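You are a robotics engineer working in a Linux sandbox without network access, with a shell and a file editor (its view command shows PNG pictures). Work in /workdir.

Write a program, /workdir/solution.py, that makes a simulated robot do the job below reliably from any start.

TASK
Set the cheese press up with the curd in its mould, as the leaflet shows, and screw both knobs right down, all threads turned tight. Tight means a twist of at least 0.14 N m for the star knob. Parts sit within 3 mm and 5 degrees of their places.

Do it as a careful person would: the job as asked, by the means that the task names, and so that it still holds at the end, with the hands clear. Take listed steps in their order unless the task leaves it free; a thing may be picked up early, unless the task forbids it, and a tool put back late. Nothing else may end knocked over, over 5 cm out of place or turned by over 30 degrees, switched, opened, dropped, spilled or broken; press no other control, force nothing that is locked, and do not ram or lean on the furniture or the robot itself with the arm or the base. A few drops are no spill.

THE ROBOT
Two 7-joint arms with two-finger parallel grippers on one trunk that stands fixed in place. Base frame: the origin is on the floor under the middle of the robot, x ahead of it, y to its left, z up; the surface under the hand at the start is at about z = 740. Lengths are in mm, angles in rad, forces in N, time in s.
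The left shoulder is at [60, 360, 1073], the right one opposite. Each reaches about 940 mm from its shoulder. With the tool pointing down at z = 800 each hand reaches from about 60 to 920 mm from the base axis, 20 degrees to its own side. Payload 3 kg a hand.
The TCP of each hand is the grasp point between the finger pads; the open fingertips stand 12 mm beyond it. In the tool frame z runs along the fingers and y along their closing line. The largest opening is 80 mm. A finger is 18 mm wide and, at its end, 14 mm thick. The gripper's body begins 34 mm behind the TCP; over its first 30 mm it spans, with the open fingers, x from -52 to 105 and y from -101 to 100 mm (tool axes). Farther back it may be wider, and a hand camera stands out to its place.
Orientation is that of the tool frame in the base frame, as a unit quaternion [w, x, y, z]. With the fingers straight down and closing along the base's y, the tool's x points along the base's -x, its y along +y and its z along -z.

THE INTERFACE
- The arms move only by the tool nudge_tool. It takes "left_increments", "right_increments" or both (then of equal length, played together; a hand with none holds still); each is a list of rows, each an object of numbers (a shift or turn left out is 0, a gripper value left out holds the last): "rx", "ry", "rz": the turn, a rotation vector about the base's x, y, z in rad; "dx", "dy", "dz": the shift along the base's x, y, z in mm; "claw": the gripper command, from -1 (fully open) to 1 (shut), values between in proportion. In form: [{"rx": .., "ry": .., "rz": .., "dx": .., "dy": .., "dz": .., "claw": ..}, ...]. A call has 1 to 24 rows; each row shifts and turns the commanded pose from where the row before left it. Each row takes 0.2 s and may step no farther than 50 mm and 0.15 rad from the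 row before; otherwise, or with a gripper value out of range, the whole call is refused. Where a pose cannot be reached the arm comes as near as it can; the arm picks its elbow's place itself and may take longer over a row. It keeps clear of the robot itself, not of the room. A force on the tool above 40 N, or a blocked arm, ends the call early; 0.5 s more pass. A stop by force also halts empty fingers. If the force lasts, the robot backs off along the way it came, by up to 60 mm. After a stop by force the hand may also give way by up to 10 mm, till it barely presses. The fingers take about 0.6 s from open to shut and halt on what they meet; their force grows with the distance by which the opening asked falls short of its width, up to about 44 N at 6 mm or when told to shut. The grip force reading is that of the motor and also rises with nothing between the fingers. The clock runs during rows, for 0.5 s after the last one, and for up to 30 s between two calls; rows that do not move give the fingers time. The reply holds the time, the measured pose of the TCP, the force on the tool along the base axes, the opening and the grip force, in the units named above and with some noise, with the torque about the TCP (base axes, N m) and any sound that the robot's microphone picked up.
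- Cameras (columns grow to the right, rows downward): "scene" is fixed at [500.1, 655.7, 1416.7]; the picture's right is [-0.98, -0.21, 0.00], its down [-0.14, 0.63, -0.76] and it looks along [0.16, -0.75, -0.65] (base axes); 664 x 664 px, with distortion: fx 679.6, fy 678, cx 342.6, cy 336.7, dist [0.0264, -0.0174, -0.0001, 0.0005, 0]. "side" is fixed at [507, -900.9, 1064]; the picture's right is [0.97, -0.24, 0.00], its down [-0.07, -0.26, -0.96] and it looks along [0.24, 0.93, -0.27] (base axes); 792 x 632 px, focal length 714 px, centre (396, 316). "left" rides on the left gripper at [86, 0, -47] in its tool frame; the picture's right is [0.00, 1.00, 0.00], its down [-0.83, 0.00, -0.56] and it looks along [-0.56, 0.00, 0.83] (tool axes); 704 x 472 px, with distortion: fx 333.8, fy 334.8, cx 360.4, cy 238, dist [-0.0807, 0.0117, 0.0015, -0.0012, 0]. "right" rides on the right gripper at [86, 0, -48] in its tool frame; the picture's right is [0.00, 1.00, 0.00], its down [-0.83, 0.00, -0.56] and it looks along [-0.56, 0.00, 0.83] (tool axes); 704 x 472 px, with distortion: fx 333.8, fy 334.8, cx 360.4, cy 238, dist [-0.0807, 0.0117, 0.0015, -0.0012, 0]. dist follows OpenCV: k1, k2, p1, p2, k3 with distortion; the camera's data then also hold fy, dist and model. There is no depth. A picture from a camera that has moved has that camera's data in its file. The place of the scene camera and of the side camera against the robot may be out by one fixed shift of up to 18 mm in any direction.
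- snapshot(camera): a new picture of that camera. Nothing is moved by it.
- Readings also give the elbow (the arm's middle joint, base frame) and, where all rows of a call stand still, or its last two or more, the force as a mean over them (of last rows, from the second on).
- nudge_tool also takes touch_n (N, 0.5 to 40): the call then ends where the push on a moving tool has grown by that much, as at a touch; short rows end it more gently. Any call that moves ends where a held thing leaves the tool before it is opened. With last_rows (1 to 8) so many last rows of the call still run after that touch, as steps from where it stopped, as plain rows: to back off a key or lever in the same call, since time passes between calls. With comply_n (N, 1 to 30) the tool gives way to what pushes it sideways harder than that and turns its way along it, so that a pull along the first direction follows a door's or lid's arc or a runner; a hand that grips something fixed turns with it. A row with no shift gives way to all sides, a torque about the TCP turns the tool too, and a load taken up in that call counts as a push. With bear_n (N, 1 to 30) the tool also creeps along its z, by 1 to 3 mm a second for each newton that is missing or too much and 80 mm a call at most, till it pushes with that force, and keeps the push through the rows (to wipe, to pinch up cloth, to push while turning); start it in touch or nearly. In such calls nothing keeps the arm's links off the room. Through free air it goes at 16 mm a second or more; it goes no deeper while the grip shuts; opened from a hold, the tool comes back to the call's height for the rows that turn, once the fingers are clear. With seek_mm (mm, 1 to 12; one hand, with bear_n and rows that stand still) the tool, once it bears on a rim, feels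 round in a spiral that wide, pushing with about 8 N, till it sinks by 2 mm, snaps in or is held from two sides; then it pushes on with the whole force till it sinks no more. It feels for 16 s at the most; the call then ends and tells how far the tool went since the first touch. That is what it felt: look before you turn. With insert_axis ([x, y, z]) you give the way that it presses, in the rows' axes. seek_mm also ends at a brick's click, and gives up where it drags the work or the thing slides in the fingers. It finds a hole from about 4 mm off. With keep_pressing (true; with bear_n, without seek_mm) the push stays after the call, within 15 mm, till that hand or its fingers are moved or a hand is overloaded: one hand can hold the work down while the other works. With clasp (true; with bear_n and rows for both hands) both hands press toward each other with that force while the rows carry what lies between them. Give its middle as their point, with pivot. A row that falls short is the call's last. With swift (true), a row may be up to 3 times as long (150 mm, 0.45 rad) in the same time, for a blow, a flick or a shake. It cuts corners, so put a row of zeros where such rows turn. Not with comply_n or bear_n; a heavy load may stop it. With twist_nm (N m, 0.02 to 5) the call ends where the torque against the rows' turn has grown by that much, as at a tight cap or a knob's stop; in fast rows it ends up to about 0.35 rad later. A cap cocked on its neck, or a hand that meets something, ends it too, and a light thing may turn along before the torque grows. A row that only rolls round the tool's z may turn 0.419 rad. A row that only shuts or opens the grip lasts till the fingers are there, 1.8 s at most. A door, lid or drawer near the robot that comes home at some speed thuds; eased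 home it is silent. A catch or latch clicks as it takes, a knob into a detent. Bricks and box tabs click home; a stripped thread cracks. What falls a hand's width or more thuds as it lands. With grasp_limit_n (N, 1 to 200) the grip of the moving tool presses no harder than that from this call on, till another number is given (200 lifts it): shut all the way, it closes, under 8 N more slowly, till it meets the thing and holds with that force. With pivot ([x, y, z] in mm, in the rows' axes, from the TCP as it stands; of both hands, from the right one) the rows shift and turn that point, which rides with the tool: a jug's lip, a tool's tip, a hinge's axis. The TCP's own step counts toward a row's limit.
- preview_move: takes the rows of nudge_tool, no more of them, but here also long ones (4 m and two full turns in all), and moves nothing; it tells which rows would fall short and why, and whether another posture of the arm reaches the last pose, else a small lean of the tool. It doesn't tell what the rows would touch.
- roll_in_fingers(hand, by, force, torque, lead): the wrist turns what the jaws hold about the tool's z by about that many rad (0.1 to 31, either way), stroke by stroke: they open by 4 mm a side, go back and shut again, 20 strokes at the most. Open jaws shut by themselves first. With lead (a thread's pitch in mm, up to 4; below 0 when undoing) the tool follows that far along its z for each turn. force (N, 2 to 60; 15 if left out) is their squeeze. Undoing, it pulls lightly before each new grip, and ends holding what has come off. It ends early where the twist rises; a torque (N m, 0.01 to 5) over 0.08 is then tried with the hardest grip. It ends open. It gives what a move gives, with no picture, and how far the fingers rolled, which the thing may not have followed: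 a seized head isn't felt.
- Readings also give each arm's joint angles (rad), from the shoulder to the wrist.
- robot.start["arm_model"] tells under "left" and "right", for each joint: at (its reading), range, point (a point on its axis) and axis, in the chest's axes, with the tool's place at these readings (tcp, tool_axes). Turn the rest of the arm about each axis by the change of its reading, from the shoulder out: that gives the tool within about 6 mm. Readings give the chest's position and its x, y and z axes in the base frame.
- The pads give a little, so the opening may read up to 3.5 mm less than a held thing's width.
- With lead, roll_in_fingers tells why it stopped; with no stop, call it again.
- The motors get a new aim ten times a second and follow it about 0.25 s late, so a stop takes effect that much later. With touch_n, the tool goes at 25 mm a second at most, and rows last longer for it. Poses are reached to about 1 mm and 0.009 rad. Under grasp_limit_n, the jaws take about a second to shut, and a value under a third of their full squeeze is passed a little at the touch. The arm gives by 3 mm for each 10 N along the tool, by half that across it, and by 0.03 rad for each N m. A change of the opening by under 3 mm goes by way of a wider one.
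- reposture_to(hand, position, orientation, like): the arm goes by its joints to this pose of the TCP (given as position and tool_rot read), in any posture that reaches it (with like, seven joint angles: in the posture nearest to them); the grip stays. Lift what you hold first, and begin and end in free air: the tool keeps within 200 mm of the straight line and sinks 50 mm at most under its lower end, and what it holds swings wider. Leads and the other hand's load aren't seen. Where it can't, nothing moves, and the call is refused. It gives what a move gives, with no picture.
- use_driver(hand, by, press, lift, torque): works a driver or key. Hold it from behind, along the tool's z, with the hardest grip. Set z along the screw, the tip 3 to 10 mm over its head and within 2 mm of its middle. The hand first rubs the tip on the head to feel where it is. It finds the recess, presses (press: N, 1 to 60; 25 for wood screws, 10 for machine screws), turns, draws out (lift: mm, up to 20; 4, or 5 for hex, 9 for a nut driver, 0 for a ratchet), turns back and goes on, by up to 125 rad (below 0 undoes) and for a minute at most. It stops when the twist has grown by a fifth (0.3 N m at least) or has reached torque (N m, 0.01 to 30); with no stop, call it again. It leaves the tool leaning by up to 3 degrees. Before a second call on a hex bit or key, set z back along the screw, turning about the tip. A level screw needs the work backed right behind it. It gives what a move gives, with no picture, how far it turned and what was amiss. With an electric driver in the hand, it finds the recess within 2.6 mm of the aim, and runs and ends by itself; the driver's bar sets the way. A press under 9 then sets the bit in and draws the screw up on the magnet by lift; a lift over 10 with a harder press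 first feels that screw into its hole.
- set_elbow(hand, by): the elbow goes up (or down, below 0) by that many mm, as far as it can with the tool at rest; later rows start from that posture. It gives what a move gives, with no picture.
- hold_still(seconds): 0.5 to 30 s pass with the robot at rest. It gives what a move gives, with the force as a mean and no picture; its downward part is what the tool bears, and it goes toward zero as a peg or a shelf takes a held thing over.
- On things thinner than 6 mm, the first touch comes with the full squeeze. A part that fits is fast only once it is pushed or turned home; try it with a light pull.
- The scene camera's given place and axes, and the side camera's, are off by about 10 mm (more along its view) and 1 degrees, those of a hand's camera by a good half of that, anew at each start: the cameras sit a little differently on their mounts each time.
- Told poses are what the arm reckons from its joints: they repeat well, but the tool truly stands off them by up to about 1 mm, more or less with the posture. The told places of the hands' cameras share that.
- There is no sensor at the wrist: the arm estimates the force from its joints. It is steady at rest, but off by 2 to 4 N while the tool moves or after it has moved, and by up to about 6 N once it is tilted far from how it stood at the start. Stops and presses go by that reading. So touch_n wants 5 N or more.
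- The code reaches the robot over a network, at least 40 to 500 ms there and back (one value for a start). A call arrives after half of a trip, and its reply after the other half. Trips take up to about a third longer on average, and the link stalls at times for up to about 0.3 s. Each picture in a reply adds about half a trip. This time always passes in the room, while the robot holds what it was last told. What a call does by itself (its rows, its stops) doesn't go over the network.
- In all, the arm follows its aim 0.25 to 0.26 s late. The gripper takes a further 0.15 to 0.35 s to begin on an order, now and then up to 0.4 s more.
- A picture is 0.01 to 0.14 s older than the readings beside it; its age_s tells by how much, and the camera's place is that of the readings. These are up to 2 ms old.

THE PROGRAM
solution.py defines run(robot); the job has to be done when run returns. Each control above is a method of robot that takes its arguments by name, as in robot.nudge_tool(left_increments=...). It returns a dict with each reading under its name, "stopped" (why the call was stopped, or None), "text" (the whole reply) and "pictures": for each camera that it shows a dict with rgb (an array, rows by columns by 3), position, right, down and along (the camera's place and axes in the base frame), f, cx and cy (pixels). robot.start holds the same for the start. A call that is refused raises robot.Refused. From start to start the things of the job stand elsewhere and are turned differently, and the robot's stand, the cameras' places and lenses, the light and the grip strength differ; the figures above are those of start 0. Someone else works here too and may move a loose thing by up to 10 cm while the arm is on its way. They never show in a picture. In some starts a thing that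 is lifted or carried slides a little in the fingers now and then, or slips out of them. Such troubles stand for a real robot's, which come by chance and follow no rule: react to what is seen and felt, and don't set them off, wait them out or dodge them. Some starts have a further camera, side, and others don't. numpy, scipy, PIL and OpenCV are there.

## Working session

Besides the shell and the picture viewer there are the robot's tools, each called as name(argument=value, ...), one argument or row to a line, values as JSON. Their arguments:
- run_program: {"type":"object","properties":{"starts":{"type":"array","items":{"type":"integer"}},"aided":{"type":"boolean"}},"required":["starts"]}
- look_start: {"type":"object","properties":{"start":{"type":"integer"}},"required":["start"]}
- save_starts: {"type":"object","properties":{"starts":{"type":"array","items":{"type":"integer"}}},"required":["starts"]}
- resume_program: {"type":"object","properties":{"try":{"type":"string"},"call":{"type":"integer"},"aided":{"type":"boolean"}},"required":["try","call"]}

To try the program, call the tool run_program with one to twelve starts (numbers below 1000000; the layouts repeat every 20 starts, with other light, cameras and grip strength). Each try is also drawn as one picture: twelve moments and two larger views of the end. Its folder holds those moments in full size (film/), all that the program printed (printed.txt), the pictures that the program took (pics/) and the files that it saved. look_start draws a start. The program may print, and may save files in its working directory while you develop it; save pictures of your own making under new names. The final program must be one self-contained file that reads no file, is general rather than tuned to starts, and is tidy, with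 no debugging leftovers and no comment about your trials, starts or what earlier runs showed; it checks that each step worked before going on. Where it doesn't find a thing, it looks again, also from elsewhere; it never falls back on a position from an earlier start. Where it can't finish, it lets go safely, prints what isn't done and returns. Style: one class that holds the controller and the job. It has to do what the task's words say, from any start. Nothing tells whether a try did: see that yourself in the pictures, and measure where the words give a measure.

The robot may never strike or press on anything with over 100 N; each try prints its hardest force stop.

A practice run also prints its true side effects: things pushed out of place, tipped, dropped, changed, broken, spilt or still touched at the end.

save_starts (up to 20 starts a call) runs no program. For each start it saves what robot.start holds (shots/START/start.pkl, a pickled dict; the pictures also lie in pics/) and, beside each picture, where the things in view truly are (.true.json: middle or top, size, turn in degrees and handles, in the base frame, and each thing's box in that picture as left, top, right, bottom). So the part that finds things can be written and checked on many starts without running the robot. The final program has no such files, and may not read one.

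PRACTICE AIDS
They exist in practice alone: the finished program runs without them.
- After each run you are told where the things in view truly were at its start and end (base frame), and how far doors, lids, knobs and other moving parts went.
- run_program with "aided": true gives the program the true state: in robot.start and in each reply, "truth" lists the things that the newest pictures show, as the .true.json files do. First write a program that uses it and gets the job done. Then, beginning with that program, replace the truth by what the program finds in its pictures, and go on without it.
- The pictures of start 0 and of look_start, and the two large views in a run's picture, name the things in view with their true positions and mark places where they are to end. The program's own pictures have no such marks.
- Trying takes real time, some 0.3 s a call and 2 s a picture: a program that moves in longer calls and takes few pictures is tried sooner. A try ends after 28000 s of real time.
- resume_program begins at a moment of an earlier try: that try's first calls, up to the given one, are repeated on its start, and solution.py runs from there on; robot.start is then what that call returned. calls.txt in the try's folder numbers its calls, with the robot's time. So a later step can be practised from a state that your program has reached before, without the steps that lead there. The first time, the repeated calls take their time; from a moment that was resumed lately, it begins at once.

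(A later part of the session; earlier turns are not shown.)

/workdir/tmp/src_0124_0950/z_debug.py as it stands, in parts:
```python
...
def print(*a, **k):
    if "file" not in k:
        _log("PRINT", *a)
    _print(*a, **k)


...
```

```bash
cd /workdir && sed -n 1,330p src/e_plan.py
```

```text
# ---------------------------------------------------------------- reach, clearance, grips and paths

SHOULDERS = {"left": np.array([60.0, 360.0, 1073.0]), "right": np.array([60.0, -360.0, 1073.0])}
SIDES = {"left": 1, "right": -1}
DOWN = turn(math.pi * Y)
UPPER_ARM, LOWER_ARM, LONGEST_STRETCH = 326.6, 392.8, 716.5
ROLL_RANGE = (-3.648, 2.077)
MAP_CORNER, MAP_SIZE = np.array([380, -800]), np.array([820, 1600])
MARGINS = (2, 4, 7, 11, 17, 26, 40)


def lattice(xs, ys, zs):
    return np.array(list(itertools.product(xs, ys, zs)), float)


# Points on the left hand's body in the tool's frame: palm, flanks, the plug, the handle, the box, the camera,
# its stalk and the last links. The right hand's body is the mirror image.
HAND = np.vstack([
    lattice(steps(-32, 32, 11), steps(-101, 101, 11), [-34]), lattice([-32, 32], steps(-101, 101, 11), [-56, -80, -102]),
    lattice(steps(-32, 32, 11), [-101, 101], [-100]), lattice([-22, 22], steps(-95, -47, 12), [-124]),
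    lattice([-29, 29], steps(40, 98, 12), [-124, -147]), lattice(steps(-18, 18, 12), [98], [-140]),
    lattice([-52, -42], steps(-20, 20, 11), [-39, -60, -82]), lattice(steps(73, 106, 11), steps(-17, 17, 12), [-36, -75]),
    lattice(steps(40, 68, 10), [-8, 8], [-52, -85]), *[circle(49, -z, gap=13)[:, :3] for z in range(100, 281, 30)]])
# Points on the wrist, from its middle: toward the hand, along the tool, and toward the arm's inner side.
WRIST = np.vstack([*[circle(52, z, gap=14)[:, :3] for z in steps(-56, 114, 15)], circle(40, 130, gap=14)[:, :3],
                   lattice([20, 35, 50], [52], steps(-48, 48, 16))])
WRIST = WRIST[WRIST[:, 1] > -36]
# Points on the forearm: toward the inner side, across, and back from the wrist.
FOREARM = np.vstack([circle(54, back, inner, gap=17)[:, :3] for back in steps(35, 300, 22)
                     for inner in {max(0, 76 - 0.29 * back), 0}])


def finger_points(opening):
    """Points on the ends of the fingers and of their shoulders, in the tool's frame."""
    return np.vstack([lattice(steps(low[0], high[0], 4.5), steps(low[1], high[1], 4.7), [high[2]])
                      for low, high in fingers(opening).boxes])


def corner(a, b, opposite):
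    """The angle between two sides of a triangle."""
    return np.arccos(np.clip((a ** 2 + b ** 2 - opposite ** 2) / (2 * a * b), -1, 1))


def posture(hand, tools):
    """How an arm stands, elbow up, for each of these tool poses."""
    axis = tools[:, :3, 2]
    hub = tools[:, :3, 3] - 207 * axis - SHOULDERS[hand]
    forearm = unit(unit(hub) - 0.5 * Z)
    for _ in range(4):
        ahead = unit(forearm - (forearm * axis).sum(1, keepdims=True) * axis)
        wrist = hub - 88 * ahead
        stretch = np.linalg.norm(wrist, axis=1, keepdims=True)
        slope = np.arcsin(wrist[:, 2:] / stretch) - corner(stretch, LOWER_ARM, UPPER_ARM) - 0.212
        forearm = np.cos(slope) * unit(wrist * (1, 1, 0)) + np.sin(slope) * Z
    roll = SIDES[hand] * np.arctan2(-(ahead * tools[:, :3, 1]).sum(1), -(ahead * tools[:, :3, 0]).sum(1))
    roll = np.where(roll > sum(ROLL_RANGE) / 2 + math.pi, roll - 2 * math.pi, roll)
    elbow_hinge, wrist_hinge = unit(np.cross(Z, wrist)), np.cross(ahead, axis)
    twist = np.arctan2((np.cross(wrist_hinge, elbow_hinge) * forearm).sum(1), (wrist_hinge * elbow_hinge).sum(1))
    return Record(wrist=wrist + SHOULDERS[hand], stretch=stretch[:, 0], ahead=ahead, forearm=forearm, roll=roll,
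                  inner=-SIDES[hand] * wrist_hinge, twist=SIDES[hand] * twist,
                  flex=np.arccos(np.clip((forearm * axis).sum(1), -1, 1)))


def joint_angles(hand, tool):
    """The angles of that posture for one tool pose."""
    arm, side = posture(hand, tool[None]), SIDES[hand]
    wrist, stretch = arm.wrist[0] - SHOULDERS[hand], arm.stretch[0]
    angles = (-side * math.atan2(wrist[1], wrist[0]), angle_between(Z, wrist) - corner(stretch, UPPER_ARM, LOWER_ARM) - 0.255,
              0, math.pi + 0.467 - corner(UPPER_ARM, LOWER_ARM, stretch), arm.twist[0], arm.flex[0], arm.roll[0])
    return [float(angle) for angle in angles]


def strain(hand, tools, slack=0.0):
    """A cost for each tool pose: low well within reach, endless beyond it or over at the other arm's side."""
    arm = posture(hand, tools)
    spare = np.minimum(arm.roll - ROLL_RANGE[0], ROLL_RANGE[1] - arm.roll)
    lean = np.arccos(np.clip(-tools[:, 2, 2], -1, 1))
    cost = (np.maximum(arm.stretch - 675, 0) / 20) ** 2 + 4 * np.maximum(0.5 - spare, 0) + 0.6 * (lean / 0.35) ** 2
    fine = ((arm.stretch < LONGEST_STRETCH + slack) & (np.minimum(spare, arm.flex - 0.1) > 0.2 - 0.03 * slack)
            & (np.abs(arm.twist) < 1.3 + 0.06 * slack) & (lean < 1.0 + 0.03 * slack) & (tools[:, 1, 3] * SIDES[hand] > -260 - 3 * slack))
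    return np.where(fine, cost + 0.05 * np.abs(arm.roll) + 4 * np.maximum(np.abs(arm.twist) - 0.8, 0), math.inf)


def map_cells(points):
    cells = np.clip((points[..., :2] - MAP_CORNER + 0.5).astype(np.int32), 0, MAP_SIZE - 1)
    return cells[..., 0] * MAP_SIZE[1] + cells[..., 1]


def relief(things, snags=(), slack=0.0):
    """The scene to plan in: a height map of the things for each margin by which they are widened, the frame that
    leads into the maps, the tool poses that went wrong before, and the slack by which limits may be passed."""
    heights = np.full(MAP_SIZE.prod(), TABLE, np.float32)
    for thing in things:
        points = carry(thing.pose, SHAPES[thing.kind].skin)
        np.maximum.at(heights, map_cells(points), points[:, 2].astype(np.float32))
    maps = [heights.reshape(MAP_SIZE)]
    for growth in np.diff(MARGINS, prepend=0):
        maps.append(cv2.dilate(maps[-1], cv2.getStructuringElement(cv2.MORPH_ELLIPSE, (2 * growth + 1,) * 2)))
    return Record(maps=[heights.ravel() for heights in maps[1:]], frame=shift(), snags=snags, slack=slack)


def spread_out(tools, points):
    return points.astype(np.float32) @ tools[:, :3, :3].transpose(0, 2, 1).astype(np.float32) + tools[:, None, :3, 3]


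def rises(scene, hand, tools, opening, load=None):
    """How far each tool pose would have to rise for the arm to clear everything, by ever wider margins."""
    arm = posture(hand, tools)
    wrists, forearms = tools.copy(), tools.copy()
    wrists[:, :3] = np.stack([arm.ahead, tools[:, :3, 2], arm.inner, arm.wrist], 2)
    forearms[:, :3] = np.stack([arm.inner, np.cross(arm.forearm, arm.inner), -arm.forearm, arm.wrist], 2)
    tools, wrists, forearms = scene.frame @ tools, scene.frame @ wrists, scene.frame @ forearms
    groups = [(spread_out(tools, finger_points(opening)), 1.0, (0, 1, 2, 4)),
              (spread_out(tools, HAND * (1, SIDES[hand], 1)), 4.0, (2, 3, 4, 5)),
              (spread_out(wrists, WRIST), 6.0, (3, 4, 5, 6)), (spread_out(forearms, FOREARM), 6.0, (3, 4, 5, 6))]
    if load is not None:
        groups.append((spread_out(tools, load), 1.0, (0, 1, 2, 4)))
    needs = []
    for points, gap, levels in groups:
        cells = map_cells(points)
        needs.append([(scene.maps[level][cells] - points[..., 2]).max(1) + gap for level in levels])
    return np.max(needs, 0)


def raised(tools, heights):
    tools = np.array(tools)
    tools[..., 2, 3] += heights
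    return tools


def judge(scene, hand, tools, opening, give, per_mm, headroom):
    """The cost of each tool pose and the rise that it needs, of which give is allowed.
    The arm must also reach the pose raised by the headroom."""
    cost = np.maximum(strain(hand, tools, scene.slack), strain(hand, raised(tools, headroom), scene.slack))
    rise, fine = np.zeros(len(tools)), np.flatnonzero(np.isfinite(cost))
    for some in np.array_split(fine, len(fine) // 400 + 1) if len(fine) else ():
        needs = np.maximum(rises(scene, hand, tools[some], opening)[:3], 0)
        options = per_mm * needs + 1.5 * (needs[:, None] < needs - 0.5).sum(1) + np.maximum(needs - give, 0)
        options[needs > give + scene.slack] = math.inf
        rise[some] = np.take_along_axis(needs, options.argmin(0)[None], 0)[0]
        cost[some] += options.min(0)
    for snag in scene.snags:
        near = np.linalg.norm((tools - snag)[:, :2, 3], axis=1) < 25
        cost += 6 * (near & (np.linalg.norm((tools - snag)[:, :3, :3], axis=(1, 2)) < 0.6))
    return cost, rise


def handling(width, tips, give, seat, entry, drop=1.0, force=200.0, support="base"):
    """width: between the pads. tips: how far the fingertips stay over the part's underside; give: how much more they may.
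    seat, entry: that underside's height over the base's, when home and when it first meets the press.
    drop: how far it may slide home after it is let go. support: what it is centred on."""
    return Record(width=width, tips=tips, give=give, seat=seat, entry=entry, drop=drop, force=force, support=support)


HANDLING = {
    "tray": handling(3, 4.5, 1, 23.8, 31),
    "mould": handling(64, 36, 7, 27.2, 33.5, support="tray"),
    "curd": handling(54, 24, 3, 27.2, 91.2, 52, 5.0, support="mould"),
    "follower": handling(16, 12, 7, 75.7, 91.2, 8, support="mould"),
    "pusher": handling(35.6, 17, 7, 83.1, 103.3, 8, support="follower"),
    "oak bar": handling(40, 3, 7, 118.4, ROD_TOP, 52),
    "spring": handling(15.6, 14, 7, 136.3, ROD_TOP, 22),
    "red bar": handling(24, 1.5, 5, 166.4, ROD_TOP, 14),
    "collar": handling(22, 1.5, 3, 178.1, ROD_TOP, 6),
    "knob": handling(34, 4.5, 7, 196.7, ROD_TOP),
}
KNOB_DOWN, PITCH, LOBE = 189.3, 1.25, math.pi / 3


def grip_pose(tips, lean):
    """The tool leaning about its closing line, its fingers' lowest point at height tips, its pads on the z axis."""
    pose = turn(lean * Y) @ DOWN
    lowest = carry(pose, finger_points(0))[:, 2].min()
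    pads = carry(pose, (float(np.clip(-9 * lean, -4, 4)), 0, 7))
    return shift(-pads[0], 0, tips - lowest) @ pose


def grips_for(kind):
    """The ways to hold a part, as tool poses in its frame; their costs; whether each is central enough to fit it;
    and the turns about its axis that leave the part the same."""
    tips, found = HANDLING[kind].tips, []
    if kind == "tray":
        for angle, side, lean, shallow in itertools.product(range(-60, 241, 10), (-1, 1), range(-30, 31, 10), (0, 3, 6)):
            site = turn(angle * DEG * Z) @ shift(50.5) @ turn(side * math.pi / 2 * Z)
            found.append((site @ grip_pose(tips + shallow, lean * DEG), 0.3 * shallow + abs(lean) / 30, True))
        turns = FULL_CIRCLE[:1]
    elif kind in BARS:
        for along, lean in itertools.product(range(-72, 73, 6), range(-36, 37, 6)):
            found.append((shift(along) @ grip_pose(tips, lean * DEG), (along / 35) ** 2, abs(along) < 50))
        turns = FULL_CIRCLE[::18]
    else:
        found = [(grip_pose(tips, lean * DEG), 0.0, True) for lean in range(-42, 43, 6)]
        turns = FULL_CIRCLE
    poses, costs, central = (np.array(column) for column in zip(*found))
    camera_low = np.maximum(-poses[:, 2, 0], 0)
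    alone = Record(kind=kind, pose=shift(780, 360, TABLE))
    opening = min(80, HANDLING[kind].width + (14 if kind == "tray" else 30))
    free = rises(relief([alone]), "left", alone.pose @ poses, opening)[0] < 0.5
    return Record(poses=poses[free], costs=(costs + (10 if kind in ("spring", "tray") else 2) * camera_low)[free],
                  central=central[free], turns=turns)


GRIPS = {kind: grips_for(kind) for kind in PARTS}


def judge_turns(scene, hand, poses, grips, *limits):
    """The tool poses that hold a part at each of these poses with each grip, and their costs and rises."""
    tools = poses[:, None] @ grips[None]
    costs, needs = (values.reshape(tools.shape[:2]) for values in judge(scene, hand, tools.reshape(-1, 4, 4), *limits))
    return Record(tools=tools, costs=costs, rises=needs)


def best_turns(*choices):
    """For each grip, the cheapest of those."""
    found = judge_turns(*choices)
    best = found.costs.argmin(0), np.arange(found.costs.shape[1])
    return Record(tools=found.tools[best], costs=found.costs[best], rises=found.rises[best])


def picks(scene, hand, kind, pose):
    """For each grip, the best way to take a part at this pose, with the fingers wide open or else less so."""
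    how, best = HANDLING[kind], None
    poses = pose @ GRIPS[kind].turns[::6 if kind == "knob" else 1]
    for gap, extra in ((14 if kind == "tray" else 30 if kind in BARS else 20, 0.0), (9, 1.0)):
        opening = min(80, how.width + gap)
        found = best_turns(scene, hand, poses, GRIPS[kind].poses, opening, how.give, 0.5, 60)
        found.costs, found.openings = found.costs + extra + GRIPS[kind].costs, np.full(len(found.costs), opening)
        best = best or found
        better = found.costs < best.costs
        for key, values in vars(found).items():
            getattr(best, key)[better] = values[better]
    return best


def seatings(scene, hand, kind, seat, grips=None):
    """For each of these grips, or else of all, the best way to let a part go at its seat in the press."""
    how = HANDLING[kind]
    found = best_turns(scene, hand, seat @ GRIPS[kind].turns, GRIPS[kind].poses if grips is None else grips,
                       how.width + 7, how.drop, 0.06, how.entry - how.seat + 14)
    if grips is None:
        found.costs[~GRIPS[kind].central] = math.inf
    return found


def set_downs(scene, hand, kind, spot, grips, width=None, drop=2.5):
    """For each grip, the best way to set a part down on a free spot."""
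    opening = min(80, (width or HANDLING[kind].width) + 12)
    return best_turns(scene, hand, spot @ GRIPS[kind].turns, grips, opening, drop, 0.5, 60)


def plan_strokes(scene, pose):
    """The hand and the grip that turn a knob at this pose best, and the headings between which its strokes run."""
    best, grips = Record(cost=math.inf), GRIPS["knob"].poses
    for hand in SIDES:
        costs = judge_turns(scene, hand, shift(*pose[:3, 3]) @ FULL_CIRCLE, grips, 48, 0.5, 0, 45).costs + GRIPS["knob"].costs
        for lobes in (1, 2):
            worst = np.max([np.roll(costs, -k, 0) for k in range(6 * lobes + 1)], 0) + 6 / lobes
            low, grip = np.unravel_index(worst.argmin(), worst.shape)
            if worst[low, grip] < best.cost:
                best = Record(cost=worst[low, grip], hand=hand, grip=grips[grip], low=low * 10 * DEG,
                              high=low * 10 * DEG + lobes * LOBE)
    return best


def bare_ground(views, things):
    """A map of where the views show the bare table, or a board or a part lies."""
    seen = 0
    for view in views:
        image, weight = from_above(view, TABLE)
        seen = np.maximum(seen, likeness(log_colour(image) - view.table, "table") * (weight > 0.05))
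    to_map = np.float32([[0, CELL, AREA[2] - MAP_CORNER[1]], [CELL, 0, AREA[0] - MAP_CORNER[0]]])
    bare = cv2.warpAffine(np.uint8(cv2.blur(seen, (5, 5)) > 0.25), to_map, tuple(int(n) for n in MAP_SIZE[::-1]))
    bare.ravel()[relief(things).maps[0] > TABLE + 1] = 1
    return cv2.morphologyEx(bare, cv2.MORPH_CLOSE, np.ones((15, 15), np.uint8)).ravel() > 0


def footprint(kind):
    skin = SHAPES[kind].skin
    return skin[::len(skin) // 300] * (1, 1, 0)


def free_spots(scene, kind, things, bare):
    """Poses at which a part would stand level on bare ground, with room round it."""
    outline, spots = footprint(kind), []
    angles = range(0, 360, 30) if kind == "tray" else range(0, 180, 15) if kind in BARS else [0]
    for x, y in itertools.product(range(570, 800, 20), range(-560, 561, 20)):
        ground = ground_under(np.array([[x, y, TABLE]]), things)[0]
        if ground > TABLE + 10 or scene.maps[5][map_cells(np.array([x, y]))] > ground + 1.5:
            continue
        for angle in angles:
            pose = shift(x, y, ground) @ turn(angle * DEG * Z)
            cells = map_cells(carry(pose, outline))
            if (scene.maps[4][cells].max() < ground + 1.5 and bare[cells].mean() > 0.97
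                    and ground_under(carry(pose, 1.1 * outline), things).min() == ground):
                spots.append(pose)
    return spots


def cheapest(taking, leaving):
    """The cheapest hand and grip, given each hand's ways to take a part and to leave it."""
    hand = min(taking, key=lambda hand: (taking[hand].costs + leaving[hand].costs).min())
    costs, take = taking[hand].costs + leaving[hand].costs, taking[hand]
    k = costs.argmin()
    return Record(cost=costs[k], hand=hand, tool=raised(take.tools[k], take.rises[k]), opening=take.openings[k],
                  grip=k, spot=None, stance=shift(), width=None)


def plan_move(part, seat, others, bare, snags):
    """How to take a part: straight to its seat or, where that is much easier, first to a free spot."""
    kind, grips = part.kind, GRIPS[part.kind]
    scene, without = relief([part, *others], snags), relief(others, snags)
    taking = {hand: picks(scene, hand, kind, part.pose) for hand in SIDES}
    seating = {hand: seatings(without, hand, kind, seat) for hand in SIDES}
    best = cheapest(taking, seating)
    first = min(taking, key=lambda hand: taking[hand].costs.min())
    least = taking[first].costs.min() + min((ways.costs + grips.costs).min() for ways in seating.values())
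    if best.cost < 7 or best.cost <= least + 6:
        return best

    def rough_cost(spot):
        def reach(hand, ways):
            some = np.argsort(ways.costs)[:3]
            tools = spot @ grips.turns[::len(grips.turns) // 6 + 1, None] @ grips.poses[some]
            return min(50, (strain(hand, tools.reshape(-1, 4, 4)).reshape(-1, 3) + ways.costs[some]).min())
        return (np.linalg.norm((spot - part.pose)[:2, 3]) / 300 + reach(first, taking[first])
                + min(reach(hand, seating[hand]) for hand in SIDES))

    for tried, spot in enumerate(sorted(free_spots(without, kind, others, bare), key=rough_cost)[:180:3]):
```

```bash
cd /workdir && sed -n 330,620p src/e_plan.py
```

```text
    for tried, spot in enumerate(sorted(free_spots(without, kind, others, bare), key=rough_cost)[:180:3]):
        if tried >= 12 and np.isfinite(best.cost):
            break
        leg = cheapest({first: taking[first]}, {first: set_downs(without, first, kind, spot, grips.poses)})
        if leg.cost + 4 < best.cost:
            leg.cost += 4 + cheapest({hand: picks(without, hand, kind, spot) for hand in SIDES}, seating).cost
            if leg.cost < best.cost:
                best, leg.spot = leg, spot
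    return best


def plan_clearing(parts, centres, things, bare, snags):
    """How to take one of these parts that lies close to the centres to a free spot well away; None if none does."""
    def distance(pose):
        return min(np.linalg.norm((pose - centre)[:2, 3]) for centre in centres)

    for part in sorted((part for part in parts if distance(part.pose) < 210), key=lambda part: distance(part.pose)):
        kind, others = part.kind, [thing for thing in things if thing is not part]
        scene, without = relief(things, snags), relief(others, snags)
        taking = {hand: picks(scene, hand, kind, part.pose) for hand in SIDES}
        spots = [spot for spot in free_spots(without, kind, others, bare) if distance(spot) > 270 and spot[0, 3] < 740]
        for spot in sorted(spots, key=lambda spot: np.linalg.norm((spot - part.pose)[:2, 3]))[:60:3]:
            plan = cheapest(taking, {hand: set_downs(without, hand, kind, spot, GRIPS[kind].poses) for hand in SIDES})
            if plan.cost < 16:
                plan.part, plan.spot = part, spot
                return plan
    return None


def rim_grips(part):
    """Tool poses that hold a fallen part across its widest rim, with the closing line level."""
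    shape, found = SHAPES[part.kind], []
    rim = shape.skin[np.linalg.norm(shape.skin[:, :2], axis=1) > 0.95 * shape.radius, 2]
    lowest, inset = carry(part.pose, shape.skin)[:, 2].min(), min(6, np.ptp(rim) / 2)
    sides = part.pose @ FULL_CIRCLE[::3]
    for side in sides[np.abs(sides[:, 2, 1]) < 0.3]:
        for along, lean in itertools.product(np.unique(steps(rim.min() + inset, rim.max() - inset, 12)), range(-48, 49, 8)):
            x, y, z = carry(part.pose, along * Z)
            facing = turn(math.atan2(-side[0, 1], side[1, 1]) * Z)
            found.append(shift(x, y, lowest) @ facing @ grip_pose(max(1.5, z - lowest - 8), lean * DEG))
    return np.array(found)


def plan_righting(part, others, bare, snags):
    """How to take a fallen part and tip it, so that it comes to stand, or to lie more nearly so, or at least handier."""
    kind, width, tools = part.kind, 2 * SHAPES[part.kind].radius, rim_grips(part)
    scene, without, now = relief([part, *others], snags), relief(others, snags), way_of(kind, part.pose)
    aims = [(way.tip + share * way.basin, 6 * share ** 2 + 10 * math.sqrt(way.tip))
            for way in RESTS[kind] if way.tip < now.tip for share in (0, 0.35, 0.7, 1)]
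    aims += [(math.pi - tip, cost) for tip, cost in aims if kind in EITHER_WAY_UP] + [(now.tip, 45)]
    options = []
    for tool, (tip, cost), sign in itertools.product(tools, aims, (-1, 1)):
        angle = sign * tip - math.atan2(part.pose[:3, 2] @ np.cross(tool[:3, 1], Z), part.pose[2, 2])
        if (turn(angle * tool[:3, 1]) @ tool)[2, 2] < -0.55:
            options.append((tool, stance(kind, turn(angle * tool[:3, 1]) @ part.pose), cost))
    tools, stances, extra = (np.array(column) for column in zip(*options))
    opening, taking, best = min(80, width + 14), {}, Record(cost=math.inf)
    for hand in SIDES:
        costs, needs = judge(scene, hand, tools, opening, 2, 1.0, 60)
        taking[hand] = Record(tools=tools, costs=costs + extra, rises=needs, openings=np.full(len(tools), opening))
    spots = [spot for spot in free_spots(without, "mould" if width > 30 else "pusher", others, bare) if spot[0, 3] > 600]
    spots, grips = sorted(spots, key=lambda spot: np.linalg.norm((spot - part.pose)[:2, 3])), stances @ inverse(part.pose) @ tools
    for spot in spots[::len(spots) // 24 + 1]:
        plan = cheapest(taking, {hand: set_downs(without, hand, kind, spot, grips, width) for hand in SIDES})
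        if plan.cost < best.cost - 1.5:
            best, plan.spot, plan.stance, plan.width = plan, spot, stances[plan.grip], width
    return best


def moved(things, change):
    return [Record(kind=thing.kind, pose=change @ thing.pose) for thing in things]


def pick_cost(part, others, snags):
    scene = relief([part, *others], snags)
    if way_of(part.kind, part.pose).tip:
        steep = [tool for tool in rim_grips(part) if tool[2, 2] > -0.93]
        return min(judge(scene, hand, np.array(steep), 2 * SHAPES[part.kind].radius + 14, 2, 1.0, 60)[0].min() for hand in SIDES)
    return min(picks(scene, hand, part.kind, part.pose).costs.min() for hand in SIDES)


def best_hold(scene, path, tools, opening):
    """The cost, the hand and the one of these tool poses that go along with a path of changes best."""
    best = Record(cost=math.inf)
    for hand in SIDES:
        some = tools[np.isfinite(strain(hand, tools) + strain(hand, path[-1] @ tools))]
        if len(some):
            costs = judge_turns(scene, hand, np.array(path[:0:-3] + path[:1]), some, opening, 0, 0, 45).costs.max(0)
            if costs.min() < best.cost:
                best = Record(cost=costs.min(), hand=hand, tool=some[costs.argmin()], opening=opening, path=path)
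    return best


def slides(part, others, bare):
    """The paths, in small steps, along which a part can slide without meeting anything."""
    scene, outline = relief(others), carry(part.pose, footprint(part.kind))
    paths, seen = [[shift()]], {(0, 0)}
    for path in paths:
        ground = ground_under(carry(path[-1], outline), others).max()
        for step in ((-1, 0), (0, -1), (0, 1), (-1, -1), (-1, 1)) if len(path) < 32 else ():
            place = tuple(np.rint(path[-1][:2, 3] / 10) + step)
            change = shift(*np.multiply(place, 10))
            cells = map_cells(carry(change, outline))
            if (place not in seen and bare[cells].mean() > 0.75
                    and scene.maps[min(len(path) - 1, 1)][cells].max() < ground + 1.5):
                seen.add(place)
                paths.append([*path, change])
    return paths[1:]


# Where the fingertips press on the flat parts to draw them along.
PRESS_POINTS = {"tray": circle(43, 13, gap=22)[:, :3], "oak bar": lattice(steps(-84, 84, 28), [0], [17.7]),
                "red bar": lattice(steps(-84, 84, 28), [0], [11.7])}


def presses_on(points):
    """Tool poses that put the fingertips on these points."""
    leans = (FULL_CIRCLE[::2, None] @ np.array([grip_pose(0, lean * DEG) for lean in range(0, 55, 6)])).reshape(-1, 4, 4)
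    return np.vstack([shift(*point) @ leans for point in points])


def plan_toppling(bar, others, snags):
    """How to pull over a bar that stands on its edge: by pressing on it and drawing the fingertips toward free ground."""
    (_, (_, half, thickness)), = SHAPES[bar.kind].boxes
    scene, skin, plans = relief(others, snags), carry(bar.pose, SHAPES[bar.kind].skin), []
    presses = presses_on(carry(bar.pose, PRESS_POINTS[bar.kind] - thickness / 2 * Z) + half * Z)
    for side in (-1, 1):
        path = [shift(*side * length * bar.pose[:3, 2] * (1, 1, 0)) for length in steps(0, 2.5 * half, 10)]
        plans.append(best_hold(scene, path, presses, 4))
        plans[-1].cost += scene.maps[1][map_cells(carry(path[-1], skin))].max()
    return min(plans, key=lambda plan: plan.cost)


def plan_drag(part, others, bare, snags):
    """How to draw a flat part along the ground, by pressing on it, toward a place where it is easier to take;
    None if there is no way."""
    kind, scene, grips = part.kind, relief(others, snags), GRIPS[part.kind]
    presses = presses_on(carry(part.pose, PRESS_POINTS[kind]))
    level = shift(*part.pose[:3, 3]) @ turn(heading(part.pose) * Z) @ grips.turns[:, None] @ grips.poses[::2]

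    def rough_cost(path):
        costs = np.minimum(*(strain(hand, path[-1] @ level.reshape(-1, 4, 4)) for hand in SIDES))
        return (costs.reshape(level.shape[:2]) + grips.costs[::2]).min() + len(path) / 6

    def cost(path):
        there = Record(kind=kind, pose=resting(kind, RESTS[kind][0], path[-1] @ part.pose, others, (0, 0)))
        return pick_cost(there, others, snags) + len(path) / 6

    limit = min(pick_cost(part, others, snags), 30) - 10
    paths = sorted(slides(part, others, bare), key=rough_cost)[:40:2] if limit > 0 else []
    for path in itertools.takewhile(lambda path: cost(path) < limit, sorted(paths, key=cost)):
        for end in range(len(path), min(len(path) - 1, 4), -3):
            hold = best_hold(scene, path[:end], presses, 4)
            if hold.cost < 16:
                return hold
    return None


def trailing(base, x, bearing):
    """How the base moves, step by step, while its rod at x is drawn at this bearing and its other end trails."""
    rod, outward = carry(base, (x, 0, 0)), np.sign(x) * base[:3, 0]
    pull, tail = carry(turn(bearing * Z), outward), rod - 210 * outward
    for distance in range(0, 181, 10):
        hitch = rod + distance * pull
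        way = unit(hitch - tail)
        tail = hitch - 210 * way
        yield shift(*hitch) @ turn((math.atan2(way[1], way[0]) - math.atan2(outward[1], outward[0])) * Z) @ shift(*-rod)


def tows(base, rods, scene, bare):
    """Where the base gets to by one tow at these rods, then by two and by three: a list of journeys for each."""
    outline = carry(base, rectangle(109.8, 67.2, 0, 4.0)[:, :3])

    def crowding(change):
        cells = map_cells(carry(change, outline))
        return ((scene.maps[2][cells] > TABLE + 2).sum() + 5 * (scene.maps[0][cells] > TABLE + 2).sum()
                + (~bare[cells]).sum() / 20)

    journeys, seen, allowed = [Record(change=shift(), length=0, first=None)], set(), crowding(shift()) + 1.5
    for _ in range(3):
        starts, journeys = journeys[::len(journeys) // 100 + 1], []
        for start, x, bearing in itertools.product(starts, rods, range(-120, 121, 20)):
            changes = (change @ start.change for change in trailing(start.change @ base, x, bearing * DEG))
            path = list(itertools.takewhile(lambda change: crowding(change) < allowed, changes))
            for end in range(len(path) - 1, 1, -2):
                place = tuple(np.rint(carry(path[end] @ base, lattice(RODS, [0], [0]))[:, :2].ravel() / 16))
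                if place not in seen:
                    seen.add(place)
                    journeys.append(Record(change=path[end], length=start.length + 100 + 10 * end,
                                           first=start.first or Record(x=x, path=path[:end + 1])))
        yield journeys


def plan_tow(press, rods, part, seat, others, bare, snags):
    """How to begin drawing the press by these rods to where the part is easier to take and to fit
    and the knobs are easier to turn; None if there is no such place."""
    base, scene, alone, kind = press[0].pose, relief([part, *others], snags), relief(press), part.kind
    opening, takes = min(80, HANDLING[kind].width + 9), {}
    tools = (part.pose @ GRIPS[kind].turns[:, None] @ GRIPS[kind].poses).reshape(-1, 4, 4)
    tools = rim_grips(part) if way_of(kind, part.pose).tip else tools
    for hand in SIDES:
        costs = judge(scene, hand, tools, opening, 4, 0.5, 60)[0]
        takes[hand] = tools[np.argsort(costs)[:min(24, np.isfinite(costs).sum())]]

    def rough_cost(journey):
        alone.frame = inverse(journey.change)
        taking = [judge(alone, hand, tools, opening, 4, 0.5, 0)[0].min() for hand, tools in takes.items() if len(tools)]
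        far = [min(np.linalg.norm(carry(journey.change @ base, (x, 0, 0))[:2] - shoulder[:2])
                   for shoulder in SHOULDERS.values()) for x in RODS]
        return min([30, *taking]) + np.maximum(np.subtract(far, 760), 0).sum() / 15 + journey.length / 100

    def hardship(change, snags=()):
        things = [*moved(press, change), *others]
        around = relief(things, snags)
        costs = [pick_cost(part, things, snags),
                 min(seatings(around, hand, kind, change @ seat).costs.min() for hand in SIDES)]
        costs += [plan_strokes(around, change @ base @ shift(x, 0, KNOB_DOWN)).cost for x in rods]
        return np.minimum(costs, 40) @ (1, 1, 0.5, 0.5)[:len(costs)]

    leans = np.array([grip_pose(ROD_TOP - 16, lean * DEG) for lean in range(-12, 25, 6)])
    grips, best, limit = (FULL_CIRCLE[::3, None] @ leans).reshape(-1, 4, 4), None, hardship(shift(), snags) - 5
    for journeys in tows(base, rods, scene, bare):
        for journey in sorted(journeys, key=rough_cost)[:30:2]:
            cost = hardship(journey.change) + journey.length / 100
            hold = best_hold(scene, journey.first.path, base @ shift(journey.first.x) @ grips, 30) if cost < limit else None
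            if hold and cost + hold.cost / 4 < limit:
                best, limit, hold.x = hold, cost + hold.cost / 4, journey.first.x
        if best and limit < 22:
            break
    return best


def sweep(hand, start, goal, count):
    """Tool poses from start to goal: round the shoulder, and with a roll that the wrist's range allows."""
    ends = []
    for tool, roll in zip((start, goal), SIDES[hand] * posture(hand, np.array([start, goal])).roll):
        x, y, z = tool[:3, 3] - SHOULDERS[hand]
        bearing = math.atan2(y, x)
        local = turn(-bearing * Z) @ tool
        lean = turn_between(-Z, local[:3, 2])
        twist = roll + wrap(heading(inverse(lean) @ local @ DOWN) - roll)
        ends.append(np.r_[bearing, math.hypot(x, y), z, twist, turn_vector(lean)])
    return np.array([shift(*SHOULDERS[hand]) @ turn(e[0] * Z) @ shift(e[1], 0, e[2]) @ turn(e[4:]) @ turn(e[3] * Z) @ DOWN
                     for e in np.linspace(*ends, count)])


def arch(heights):
    """The lowest line without a hollow that lies over these heights."""
    line_, places = np.array(heights, float), np.arange(len(heights))
    for a, b in itertools.combinations(places, 2):
        line_[a:b + 1] = np.maximum(line_[a:b + 1], np.interp(places[a:b + 1], (a, b), (heights[a], heights[b])))
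    return line_


def within_reach(hand, tools, stretch=LONGEST_STRETCH):
    """The tool poses, drawn toward the shoulder where the arm would have to stretch farther than that."""
    tools = np.array(tools)
    for _ in range(3):
        excess = np.maximum(posture(hand, tools).stretch - stretch, 0)
        tools[:, :3, 3] -= excess[:, None] * unit((tools[:, :3, 3] - SHOULDERS[hand]) * (1, 1, 0))
    return tools


def straight_up(hand, tool, height):
    """Poses from the tool's up by that height, as straight as the arm's reach allows."""
    heights = steps(0, height, 30)
    return within_reach(hand, raised([tool] * len(heights), heights), max(LONGEST_STRETCH, *posture(hand, tool[None]).stretch))


def route(scene, hand, start, goal, opening, load, floor):
    """Tool poses from over the start to over the goal, clear of everything, with nothing under the floor."""
    turning = np.ptp(posture(hand, np.array([start, goal])).roll) + angle_between(start[:3, 2], goal[:3, 2])
    tools = sweep(hand, start, goal, int(max(np.linalg.norm((goal - start)[:2, 3]) / 14, turning / 0.1)) + 2)
    lowest = finger_points(opening) if load is None else np.vstack([finger_points(opening), load])
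    heights = np.full(len(tools), -math.inf)
    heights[[0, -1]] = start[2, 3], goal[2, 3]
    for _ in range(5):
        need = np.maximum(rises(scene, hand, tools, opening, load)[3] + 12, floor - spread_out(tools, lowest)[..., 2].min(1))
        need = np.pad(tools[:, 2, 3] + need, 1, "edge")
        heights = arch(np.max([heights, need[:-2], need[1:-1], need[2:]], 0))
        tools[:, 2, 3] = heights
        if posture(hand, tools).stretch.max() < LONGEST_STRETCH + 0.5:
            break
        tools = within_reach(hand, tools)
    return tools
```

```bash
cd /workdir && cat tmp/rv.py && python3 - <<'E'
import glob,re,collections
import numpy as np
fin=[]
for f in sorted(glob.glob('runs/02[267]_start*/log.txt')):
    L=open(f).read().split('\n')
    for i,l in enumerate(L):
        m=re.match(r'\[(\d+)\]\s+fit_standing base n(\d) (\d\.\d+) (.*)',l)
        if m:
            nxt=re.match(r'\[(\d+)\]\s+fit_standing base n(\d) (\d\.\d+) (.*)',L[i+1])
            prv=re.match(r'\[(\d+)\]\s+fit_standing base n(\d) (\d\.\d+) (.*)',L[i-1])
            if prv and prv.group(1)==m.group(1): continue
            s=float(m.group(3)); s2=float(nxt.group(3)) if nxt and nxt.group(1)==m.group(1) else None
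            ctx=[x for x in L[:i] if '==' in x][-1]
            fin.append((max(s,s2 if s2 and s2>s+0.08 else 0),s,s2,f[5:17],m.group(1),m.group(2),ctx[:45],m.group(4),nxt.group(4) if s2 else ''))
print(len(fin)); print(np.histogram([x[0] for x in fin],np.arange(0,1.01,0.05))[0])
for x in sorted(fin,key=lambda x:x[0]):
    if x[0]<0.5: print(*x)
E
```

```text
from dev import *
import json
def load_run(run):
    d=glob.glob(f'/workdir/runs/{run}*')[0]; D=pickle.load(open(d+'/looks.pkl','rb')); D['dir']=d
    if D['bare'] is not None: D['bare']=np.unpackbits(D['bare'])[:MAP_SIZE.prod()]>0
    return D
def get(D,call):
    LL=[l for l in D['looks'] if 'view' in l]; k=[l['call'] for l in LL].index(call); L=LL[k]; v=Record(**L['view'])
    F=sorted([f for f in glob.glob(f"{D['dir']}/pics/*.png") if f.endswith(('left.png','right.png'))],key=lambda f:int(os.path.basename(f).split('_')[0])); f=F[len(F)-len(LL)+k]
    v.rgb=cv2.imread(f)[:,:,::-1]; im=cv2.transform(np.asarray(v.rgb,np.float32),OPPONENT); im[...,1:]=cv2.GaussianBlur(im[...,1:],(0,0),0.7); v.image=im
    return v,Record(**L['state'])
def state(D,call):
    return Record(**[l for l in D['looks'] if l['call']<=call][-1]['state'])
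def items(v,S,only=None):
    back=inverse(v.camera); T=[]
    for t in S.things:
        pose=v.tool@S.held.grip if S.held and t is S.held.part else t.pose
        if only is None or t.kind in only: T.append((SHAPES[t.kind],back@pose))
    return [(s,p,[fingers_in(v)]+[o for o in T if o[1] is not p]) for s,p in T]
def full(v,its,gamma=0.8):
    im=(255*(v.rgb[:,:,::-1]/255.)**gamma).astype(np.uint8).copy()
    for shape,pose,bl in its:
        t=trace(v,shape,pose,bl,3)
        if t is None: continue
        ok=(t.strength*np.exp(-0.5*(t.places/0.8)**2)).max(1)
        for (x,y),o in zip(t.pixels,ok): cv2.circle(im,(int(x*16),int(y*16)),12,(0,255,0) if o>0.4 else (255,0,255),-1,cv2.LINE_AA,4)
    return im[::-1,::-1]
if __name__=='__main__':
    D=load_run(sys.argv[1]); ims=[]
    for a in sys.argv[2:]:
        raw=a.endswith('r'); v,S=get(D,int(a.rstrip('r'))); ims.append(full(v,[] if raw else items(v,S)))
    grid(ims,'tmp/m1.png',min(2,len(ims)),1.0 if len(ims)<=4 else 0.75)
1737
[  0   0   0   0   0   1   2   3   2   1   6  15  23 145 289 672 543  34
   1   0]
0.29 0.29 0.31 027_start154 97 1 [91] == ('tray', 0) held=False t=200.7 cpu=92 [-0.35 -0.62 -0.27][-0.   0.   0.1] [ 5.62 -7.   -0.67][-0.  -0.   6.2]
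0.32 0.32 0.35 026_start134 82 1 [76] == ('tray', 0) held=False t=195.7 cpu=10 [-1.32 -0.47 -0.02][ 0.   0.  -0.3] [-1.49  3.97 -0.36][ 0.   0.  -3.1]
0.32 0.32 0.38 027_start141 452 1 [445] == ('knob', -80.0) held=True t=736.4 cp [0.16 0.04 0.05][-0.  0. -0.] [-8.69  9.22 -0.63][ 0.1 -0.   5.7]
0.36 0.22 0.36 027_start149 276 1 [263] == ('pusher', 0) held=False t=479.9 cpu [-0.24 -0.61 -0.3 ][ 0.  -0.  -0.4] [15.57 -6.84 -0.43][0.  0.  3.8]
0.39 0.28 0.39 026_start135 54 1 [37] == ('tray', 0) held=False t=49.8 cpu=38 [ 0.07 -0.49 -0.62][ 0.   0.  -0.6] [ 9.01 -3.85  0.08][0.  0.  3.4]
0.39 0.39 0.42 026_start135 66 1 [60] == ('tray', 0) held=False t=142.3 cpu=89 [-0.02  0.84  1.02][-0.  -0.   0.4] [5.31 4.65 1.39][-0.  -0.   0.3]
0.41 0.41 0.44 026_start135 73 1 [60] == ('tray', 0) held=False t=142.3 cpu=89 [-0.93  3.29  1.34][ 0.1 -0.  -1.8] [0.03 0.22 0.74][ 0.1 -0.1 -0.1]
0.43 0.43 0.46 026_start135 79 1 [73] == ('tray', 0) held=False t=178.7 cpu=10 [0.56 0.85 1.97][ 0. -0. -0.] [2.78 1.2  0.6 ][ 0.1 -0.1 -0.2]
0.47 0.34 0.47 027_start141 431 1 [413] == ('knob', -80.0) held=False t=674.2 c [ 1.67 -0.42  0.42][0.  0.  0.2] [  4.58 -10.97  -1.18][-0.  -0.  -4.8]
```

```bash
cd /workdir && grep -n -A28 '^\[413\] ==' runs/027_start141/log.txt | cut -c1-170; grep -A14 '^\[452\]' runs/027_start141/log.txt | cut -c1-170 | head -30; echo; grep -A16 '^\[91\] ==' runs/027_start154/log.txt | cut -c1-170; echo; grep -A26 '^\[263\] ==' runs/027_start149/log.txt | cut -c1-170
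```

```text
331:[413] == ('knob', -80.0) held=False t=674.2 cpu=89
332-[413]     plan_move knob left cost 4.0 lean 30 open 54 spot None
333-[413]     plan_tow left 80.0 cost 0.0 [-123.75   29.53    0.  ][ 0.  0. -9.]
334-[413]   tow
335-[423]     fit_standing base n1 0.74 [-0.27 -0.5  -1.45][-0.  -0.1 -0. ]
336-[423]     fit_rod_tops 0.56 [-0.85  0.57  0.5 ][ 0. -0. -0.]
337-[423]     fit_rod_tops 0.58 [-1.68  0.46 -0.23][ 0. -0. -0.]
338-[425]     shut w 7.5 g 26.7
339-[429]   short left [-6.6  1.1 -9.8][ 0.3  1.  -0. ] goal [586.1  54.  998.5] stretch [533.13] roll [-0.14] q [0.309, 0.253, 0.234, 1.965, -0.068, 0.93, -0.087]
340-[431]     fit_standing base n1 0.34 [ 1.67 -0.42  0.42][0.  0.  0.2]
341-[431]     fit_standing base n1 0.47 [  4.58 -10.97  -1.18][-0.  -0.  -4.8]
342-[431] == ('knob', -80.0) held=False t=716.0 cpu=96
343-[431]     plan_move knob left cost 0.3 lean 6 open 54 spot None
344-[437]     settle knob n1 [ 593.7 -146.4  739.6] h-24.2 t0.1 0.69 0.28
345-[437]     fit_standing knob n1 0.69 [-0.  0. -0.][-0.  0.  0.]
346-[440]     settle knob n2 [ 593.9 -146.4  739.2] h-24.1 t0.0 0.72 0.30
347-[440]     fit_standing knob n1 0.73 [-0.  0. -0.][-0. -0.  0.]
348-[442]     shut w 34.4 g 26.1
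349-[445]     fit_held knob 0.73 [ 0.34 -0.   -0.77][ 0.2  0.1 -0.3]
350-[445] == ('knob', -80.0) held=True t=736.4 cpu=98
351-[446]   insert
352-[450]   reposture left [ 0.13  0.84  0.56  1.13 -0.49  1.21 -2.33] -> [ 0.47  0.77  0.    1.14 -0.06  1.15 -2.52] want [ 0.48  0.76  0.    1.14 -0.06  1.15 -2.52] dt 
353-[452]     fit_held knob 0.73 [-0.22 -0.07  0.05][ 0.3 -0.4  0.1]
354-[452]     fit_standing base n1 0.32 [0.16 0.04 0.05][-0.  0. -0.]
355-[452]     fit_standing base n1 0.38 [-8.69  9.22 -0.63][ 0.1 -0.   5.7]
356-[452]   search base
357-[457]     fit_held knob 0.73 [ 0.17  0.1  -0.02][-0.2  0.3 -0.1]
358-[461]     fit_held knob 0.75 [-0.11 -0.03  0.02][-0.  -0.1  0.1]
359-[465]     fit_held knob 0.74 [0.04 0.   0.  ][0.  0.1 0.1]
[452]     fit_held knob 0.73 [-0.22 -0.07  0.05][ 0.3 -0.4  0.1]
[452]     fit_standing base n1 0.32 [0.16 0.04 0.05][-0.  0. -0.]
[452]     fit_standing base n1 0.38 [-8.69  9.22 -0.63][ 0.1 -0.   5.7]
[452]   search base
[457]     fit_held knob 0.73 [ 0.17  0.1  -0.02][-0.2  0.3 -0.1]
[461]     fit_held knob 0.75 [-0.11 -0.03  0.02][-0.  -0.1  0.1]
[465]     fit_held knob 0.74 [0.04 0.   0.  ][0.  0.1 0.1]
[468]   reposture left [ 0.12  0.72 -0.54  1.2   0.25  1.59 -0.39] -> [-0.23  0.66 -0.01  1.2  -0.06  1.58 -0.23] want [-0.23  0.66  0.    1.2  -0.07  1.57 -0.22] dt 1.7 
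[470]     fit_held knob 0.72 [-0.04 -0.    0.01][ 0.  -0.1 -0.1]
[470]     settle base n4 [669.1  12.4 740.4] h-25.0 t0.2 0.56 0.40
[470]     sure base [669.1  12.4 740.4] h-25.0 t0.2 0.56 0.40 True
[470]     detect_anyhow base n4 [669.1  12.4 740.4] h-25.0 t0.2 0.56 0.40
[470]     sure base [669.1  12.4 740.4] h-25.0 t0.2 0.56 0.40 True
[470] PRINT Setback: the base was not where it had been
[470] == ('knob', -80.0) held=True t=781.1 cpu=107
[471]   insert
[475]   reposture left [ 0.15  0.87  0.61  1.1  -0.51  1.2  -2.69] -> [ 0.49  0.78  0.03  1.11 -0.05  1.14 -2.88] want [ 0.51  0.78  0.    1.11 -0.02  1.14 -2.89] dt 1.8 
[477]     fit_held knob 0.72 [ 0.21 -0.04 -0.04][0.1 0.3 0.1]

[91] == ('tray', 0) held=False t=200.7 cpu=92
[91]   gather
[91]     plan_clearing None
[91]     plan_tow left 80.0 cost 0.0 [-33.77  75.94   0.  ][  0.    0.  -34.5]
[91]   tow
[97]     fit_standing base n1 0.29 [-0.35 -0.62 -0.27][-0.   0.   0.1]
[97]     fit_standing base n1 0.31 [ 5.62 -7.   -0.67][-0.  -0.   6.2]
[97]   search base
[114]     settle base n4 [767.  166.  740.8] h16.0 t0.1 0.76 0.68
[114]     sure base [767.  166.  740.8] h16.0 t0.1 0.76 0.68 True
[114]     detect_anyhow base n4 [767.  166.  740.8] h16.0 t0.1 0.76 0.68
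[114]     sure base [767.  166.  740.8] h16.0 t0.1 0.76 0.68 True
[114] PRINT Setback: the base was not where it had been
[114] == ('tray', 0) held=False t=232.3 cpu=103
[114]   gather
[114]     plan_clearing None
[114]     plan_tow left 80.0 cost 0.0 [-36.84  49.81   0.  ][  0.    0.  -22.5]

[263] == ('pusher', 0) held=False t=479.9 cpu=100
[263]     plan_righting pusher [760.6 -35.9 758.2] h12.0 t90.0 cost inf 
[263]     plan_tow right 80.0 cost 0.0 [-22.74 -29.58   0.  ][  0.    0.  -16.3]
[263]   tow
[269]     fit_standing base n1 0.77 [ 0.06 -0.09  0.01][-0.1 -0.  -0.2]
[269]     fit_rod_tops 0.81 [ 0.42  0.7  -0.46][-0.  0.  0.]
[269]     fit_rod_tops 0.81 [ 0.42  0.44 -0.48][-0.  0.  0.]
[271]     shut w 7.4 g 40.9
[274]   short right [-6.6  2.1 -7.5][1.  0.6 0.5] goal [ 605.  -122.2  994.6] stretch [521.68] roll [0.13] q [0.463, 0.213, -0.047, 2.019, 0.019, 0.909, 0.101]
[276]     fit_standing base n1 0.22 [-0.24 -0.61 -0.3 ][ 0.  -0.  -0.4]
[276]     fit_standing base n1 0.36 [15.57 -6.84 -0.43][0.  0.  3.8]
[276] == ('pusher', 0) held=False t=517.6 cpu=121
[276]     plan_righting pusher [760.6 -35.9 758.2] h12.0 t90.0 cost 10.8 left lean 40 spot [770. -40. 740.] h0.0 t0.0 stance [-6.5 -1.4 39.1] h-167.9 t157.6
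[283]   ! nudge_tool stopped in row 5 (left hand): the arm was blocked (forearm on something outside); the commanded pose is now the measured one [] [767.1, -34.3, 867.5]
[283] PRINT Setback: the left hand did not get through: stopped in row 5 (left hand): the arm was blocked (forearm on something outside); the commanded pose is now the me
[283] == ('pusher', 0) held=False t=547.3 cpu=132
[283]     plan_righting pusher [760.6 -35.9 758.2] h12.0 t90.0 cost 9.5 left lean -24 spot [730.  160.  747.7] h0.0 t0.0 stance [-6.5 -1.4 39.1] h-167.9 t157.6
[287]   reposture left [ 0.74  1.06 -0.35  1.12 -0.01  0.7   0.83] -> [ 0.53  1.03  0.    1.1  -0.42  0.74  1.02] want [ 0.53  1.03  0.    1.1  -0.42  0.74  1.01] dt 1.4 
[291]     settle pusher n1 [760.  -36.5 758.5] h12.2 t90.0 0.63 0.43
[291]     fit_standing pusher n1 0.63 [-0. -0.  0.][ 0. -0.  0.]
[294]     settle pusher n2 [760.1 -36.5 758.4] h-167.8 t90.1 0.63 0.36
[294]     fit_standing pusher n1 0.63 [ 0. -0.  0.][-0.  0. -0.]
[296]     shut w 34.0 g 40.7
[299]     fit_held pusher 0.83 [ 1.33 -0.28  0.56][-0.2  0.  -0.4]
[299] == ('pusher', 0) held=True t=581.0 cpu=143
[300]   put_aside
[305]     fit_held pusher 0.82 [ 0.    0.04 -0.  ][0.  0.1 0.1]
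```

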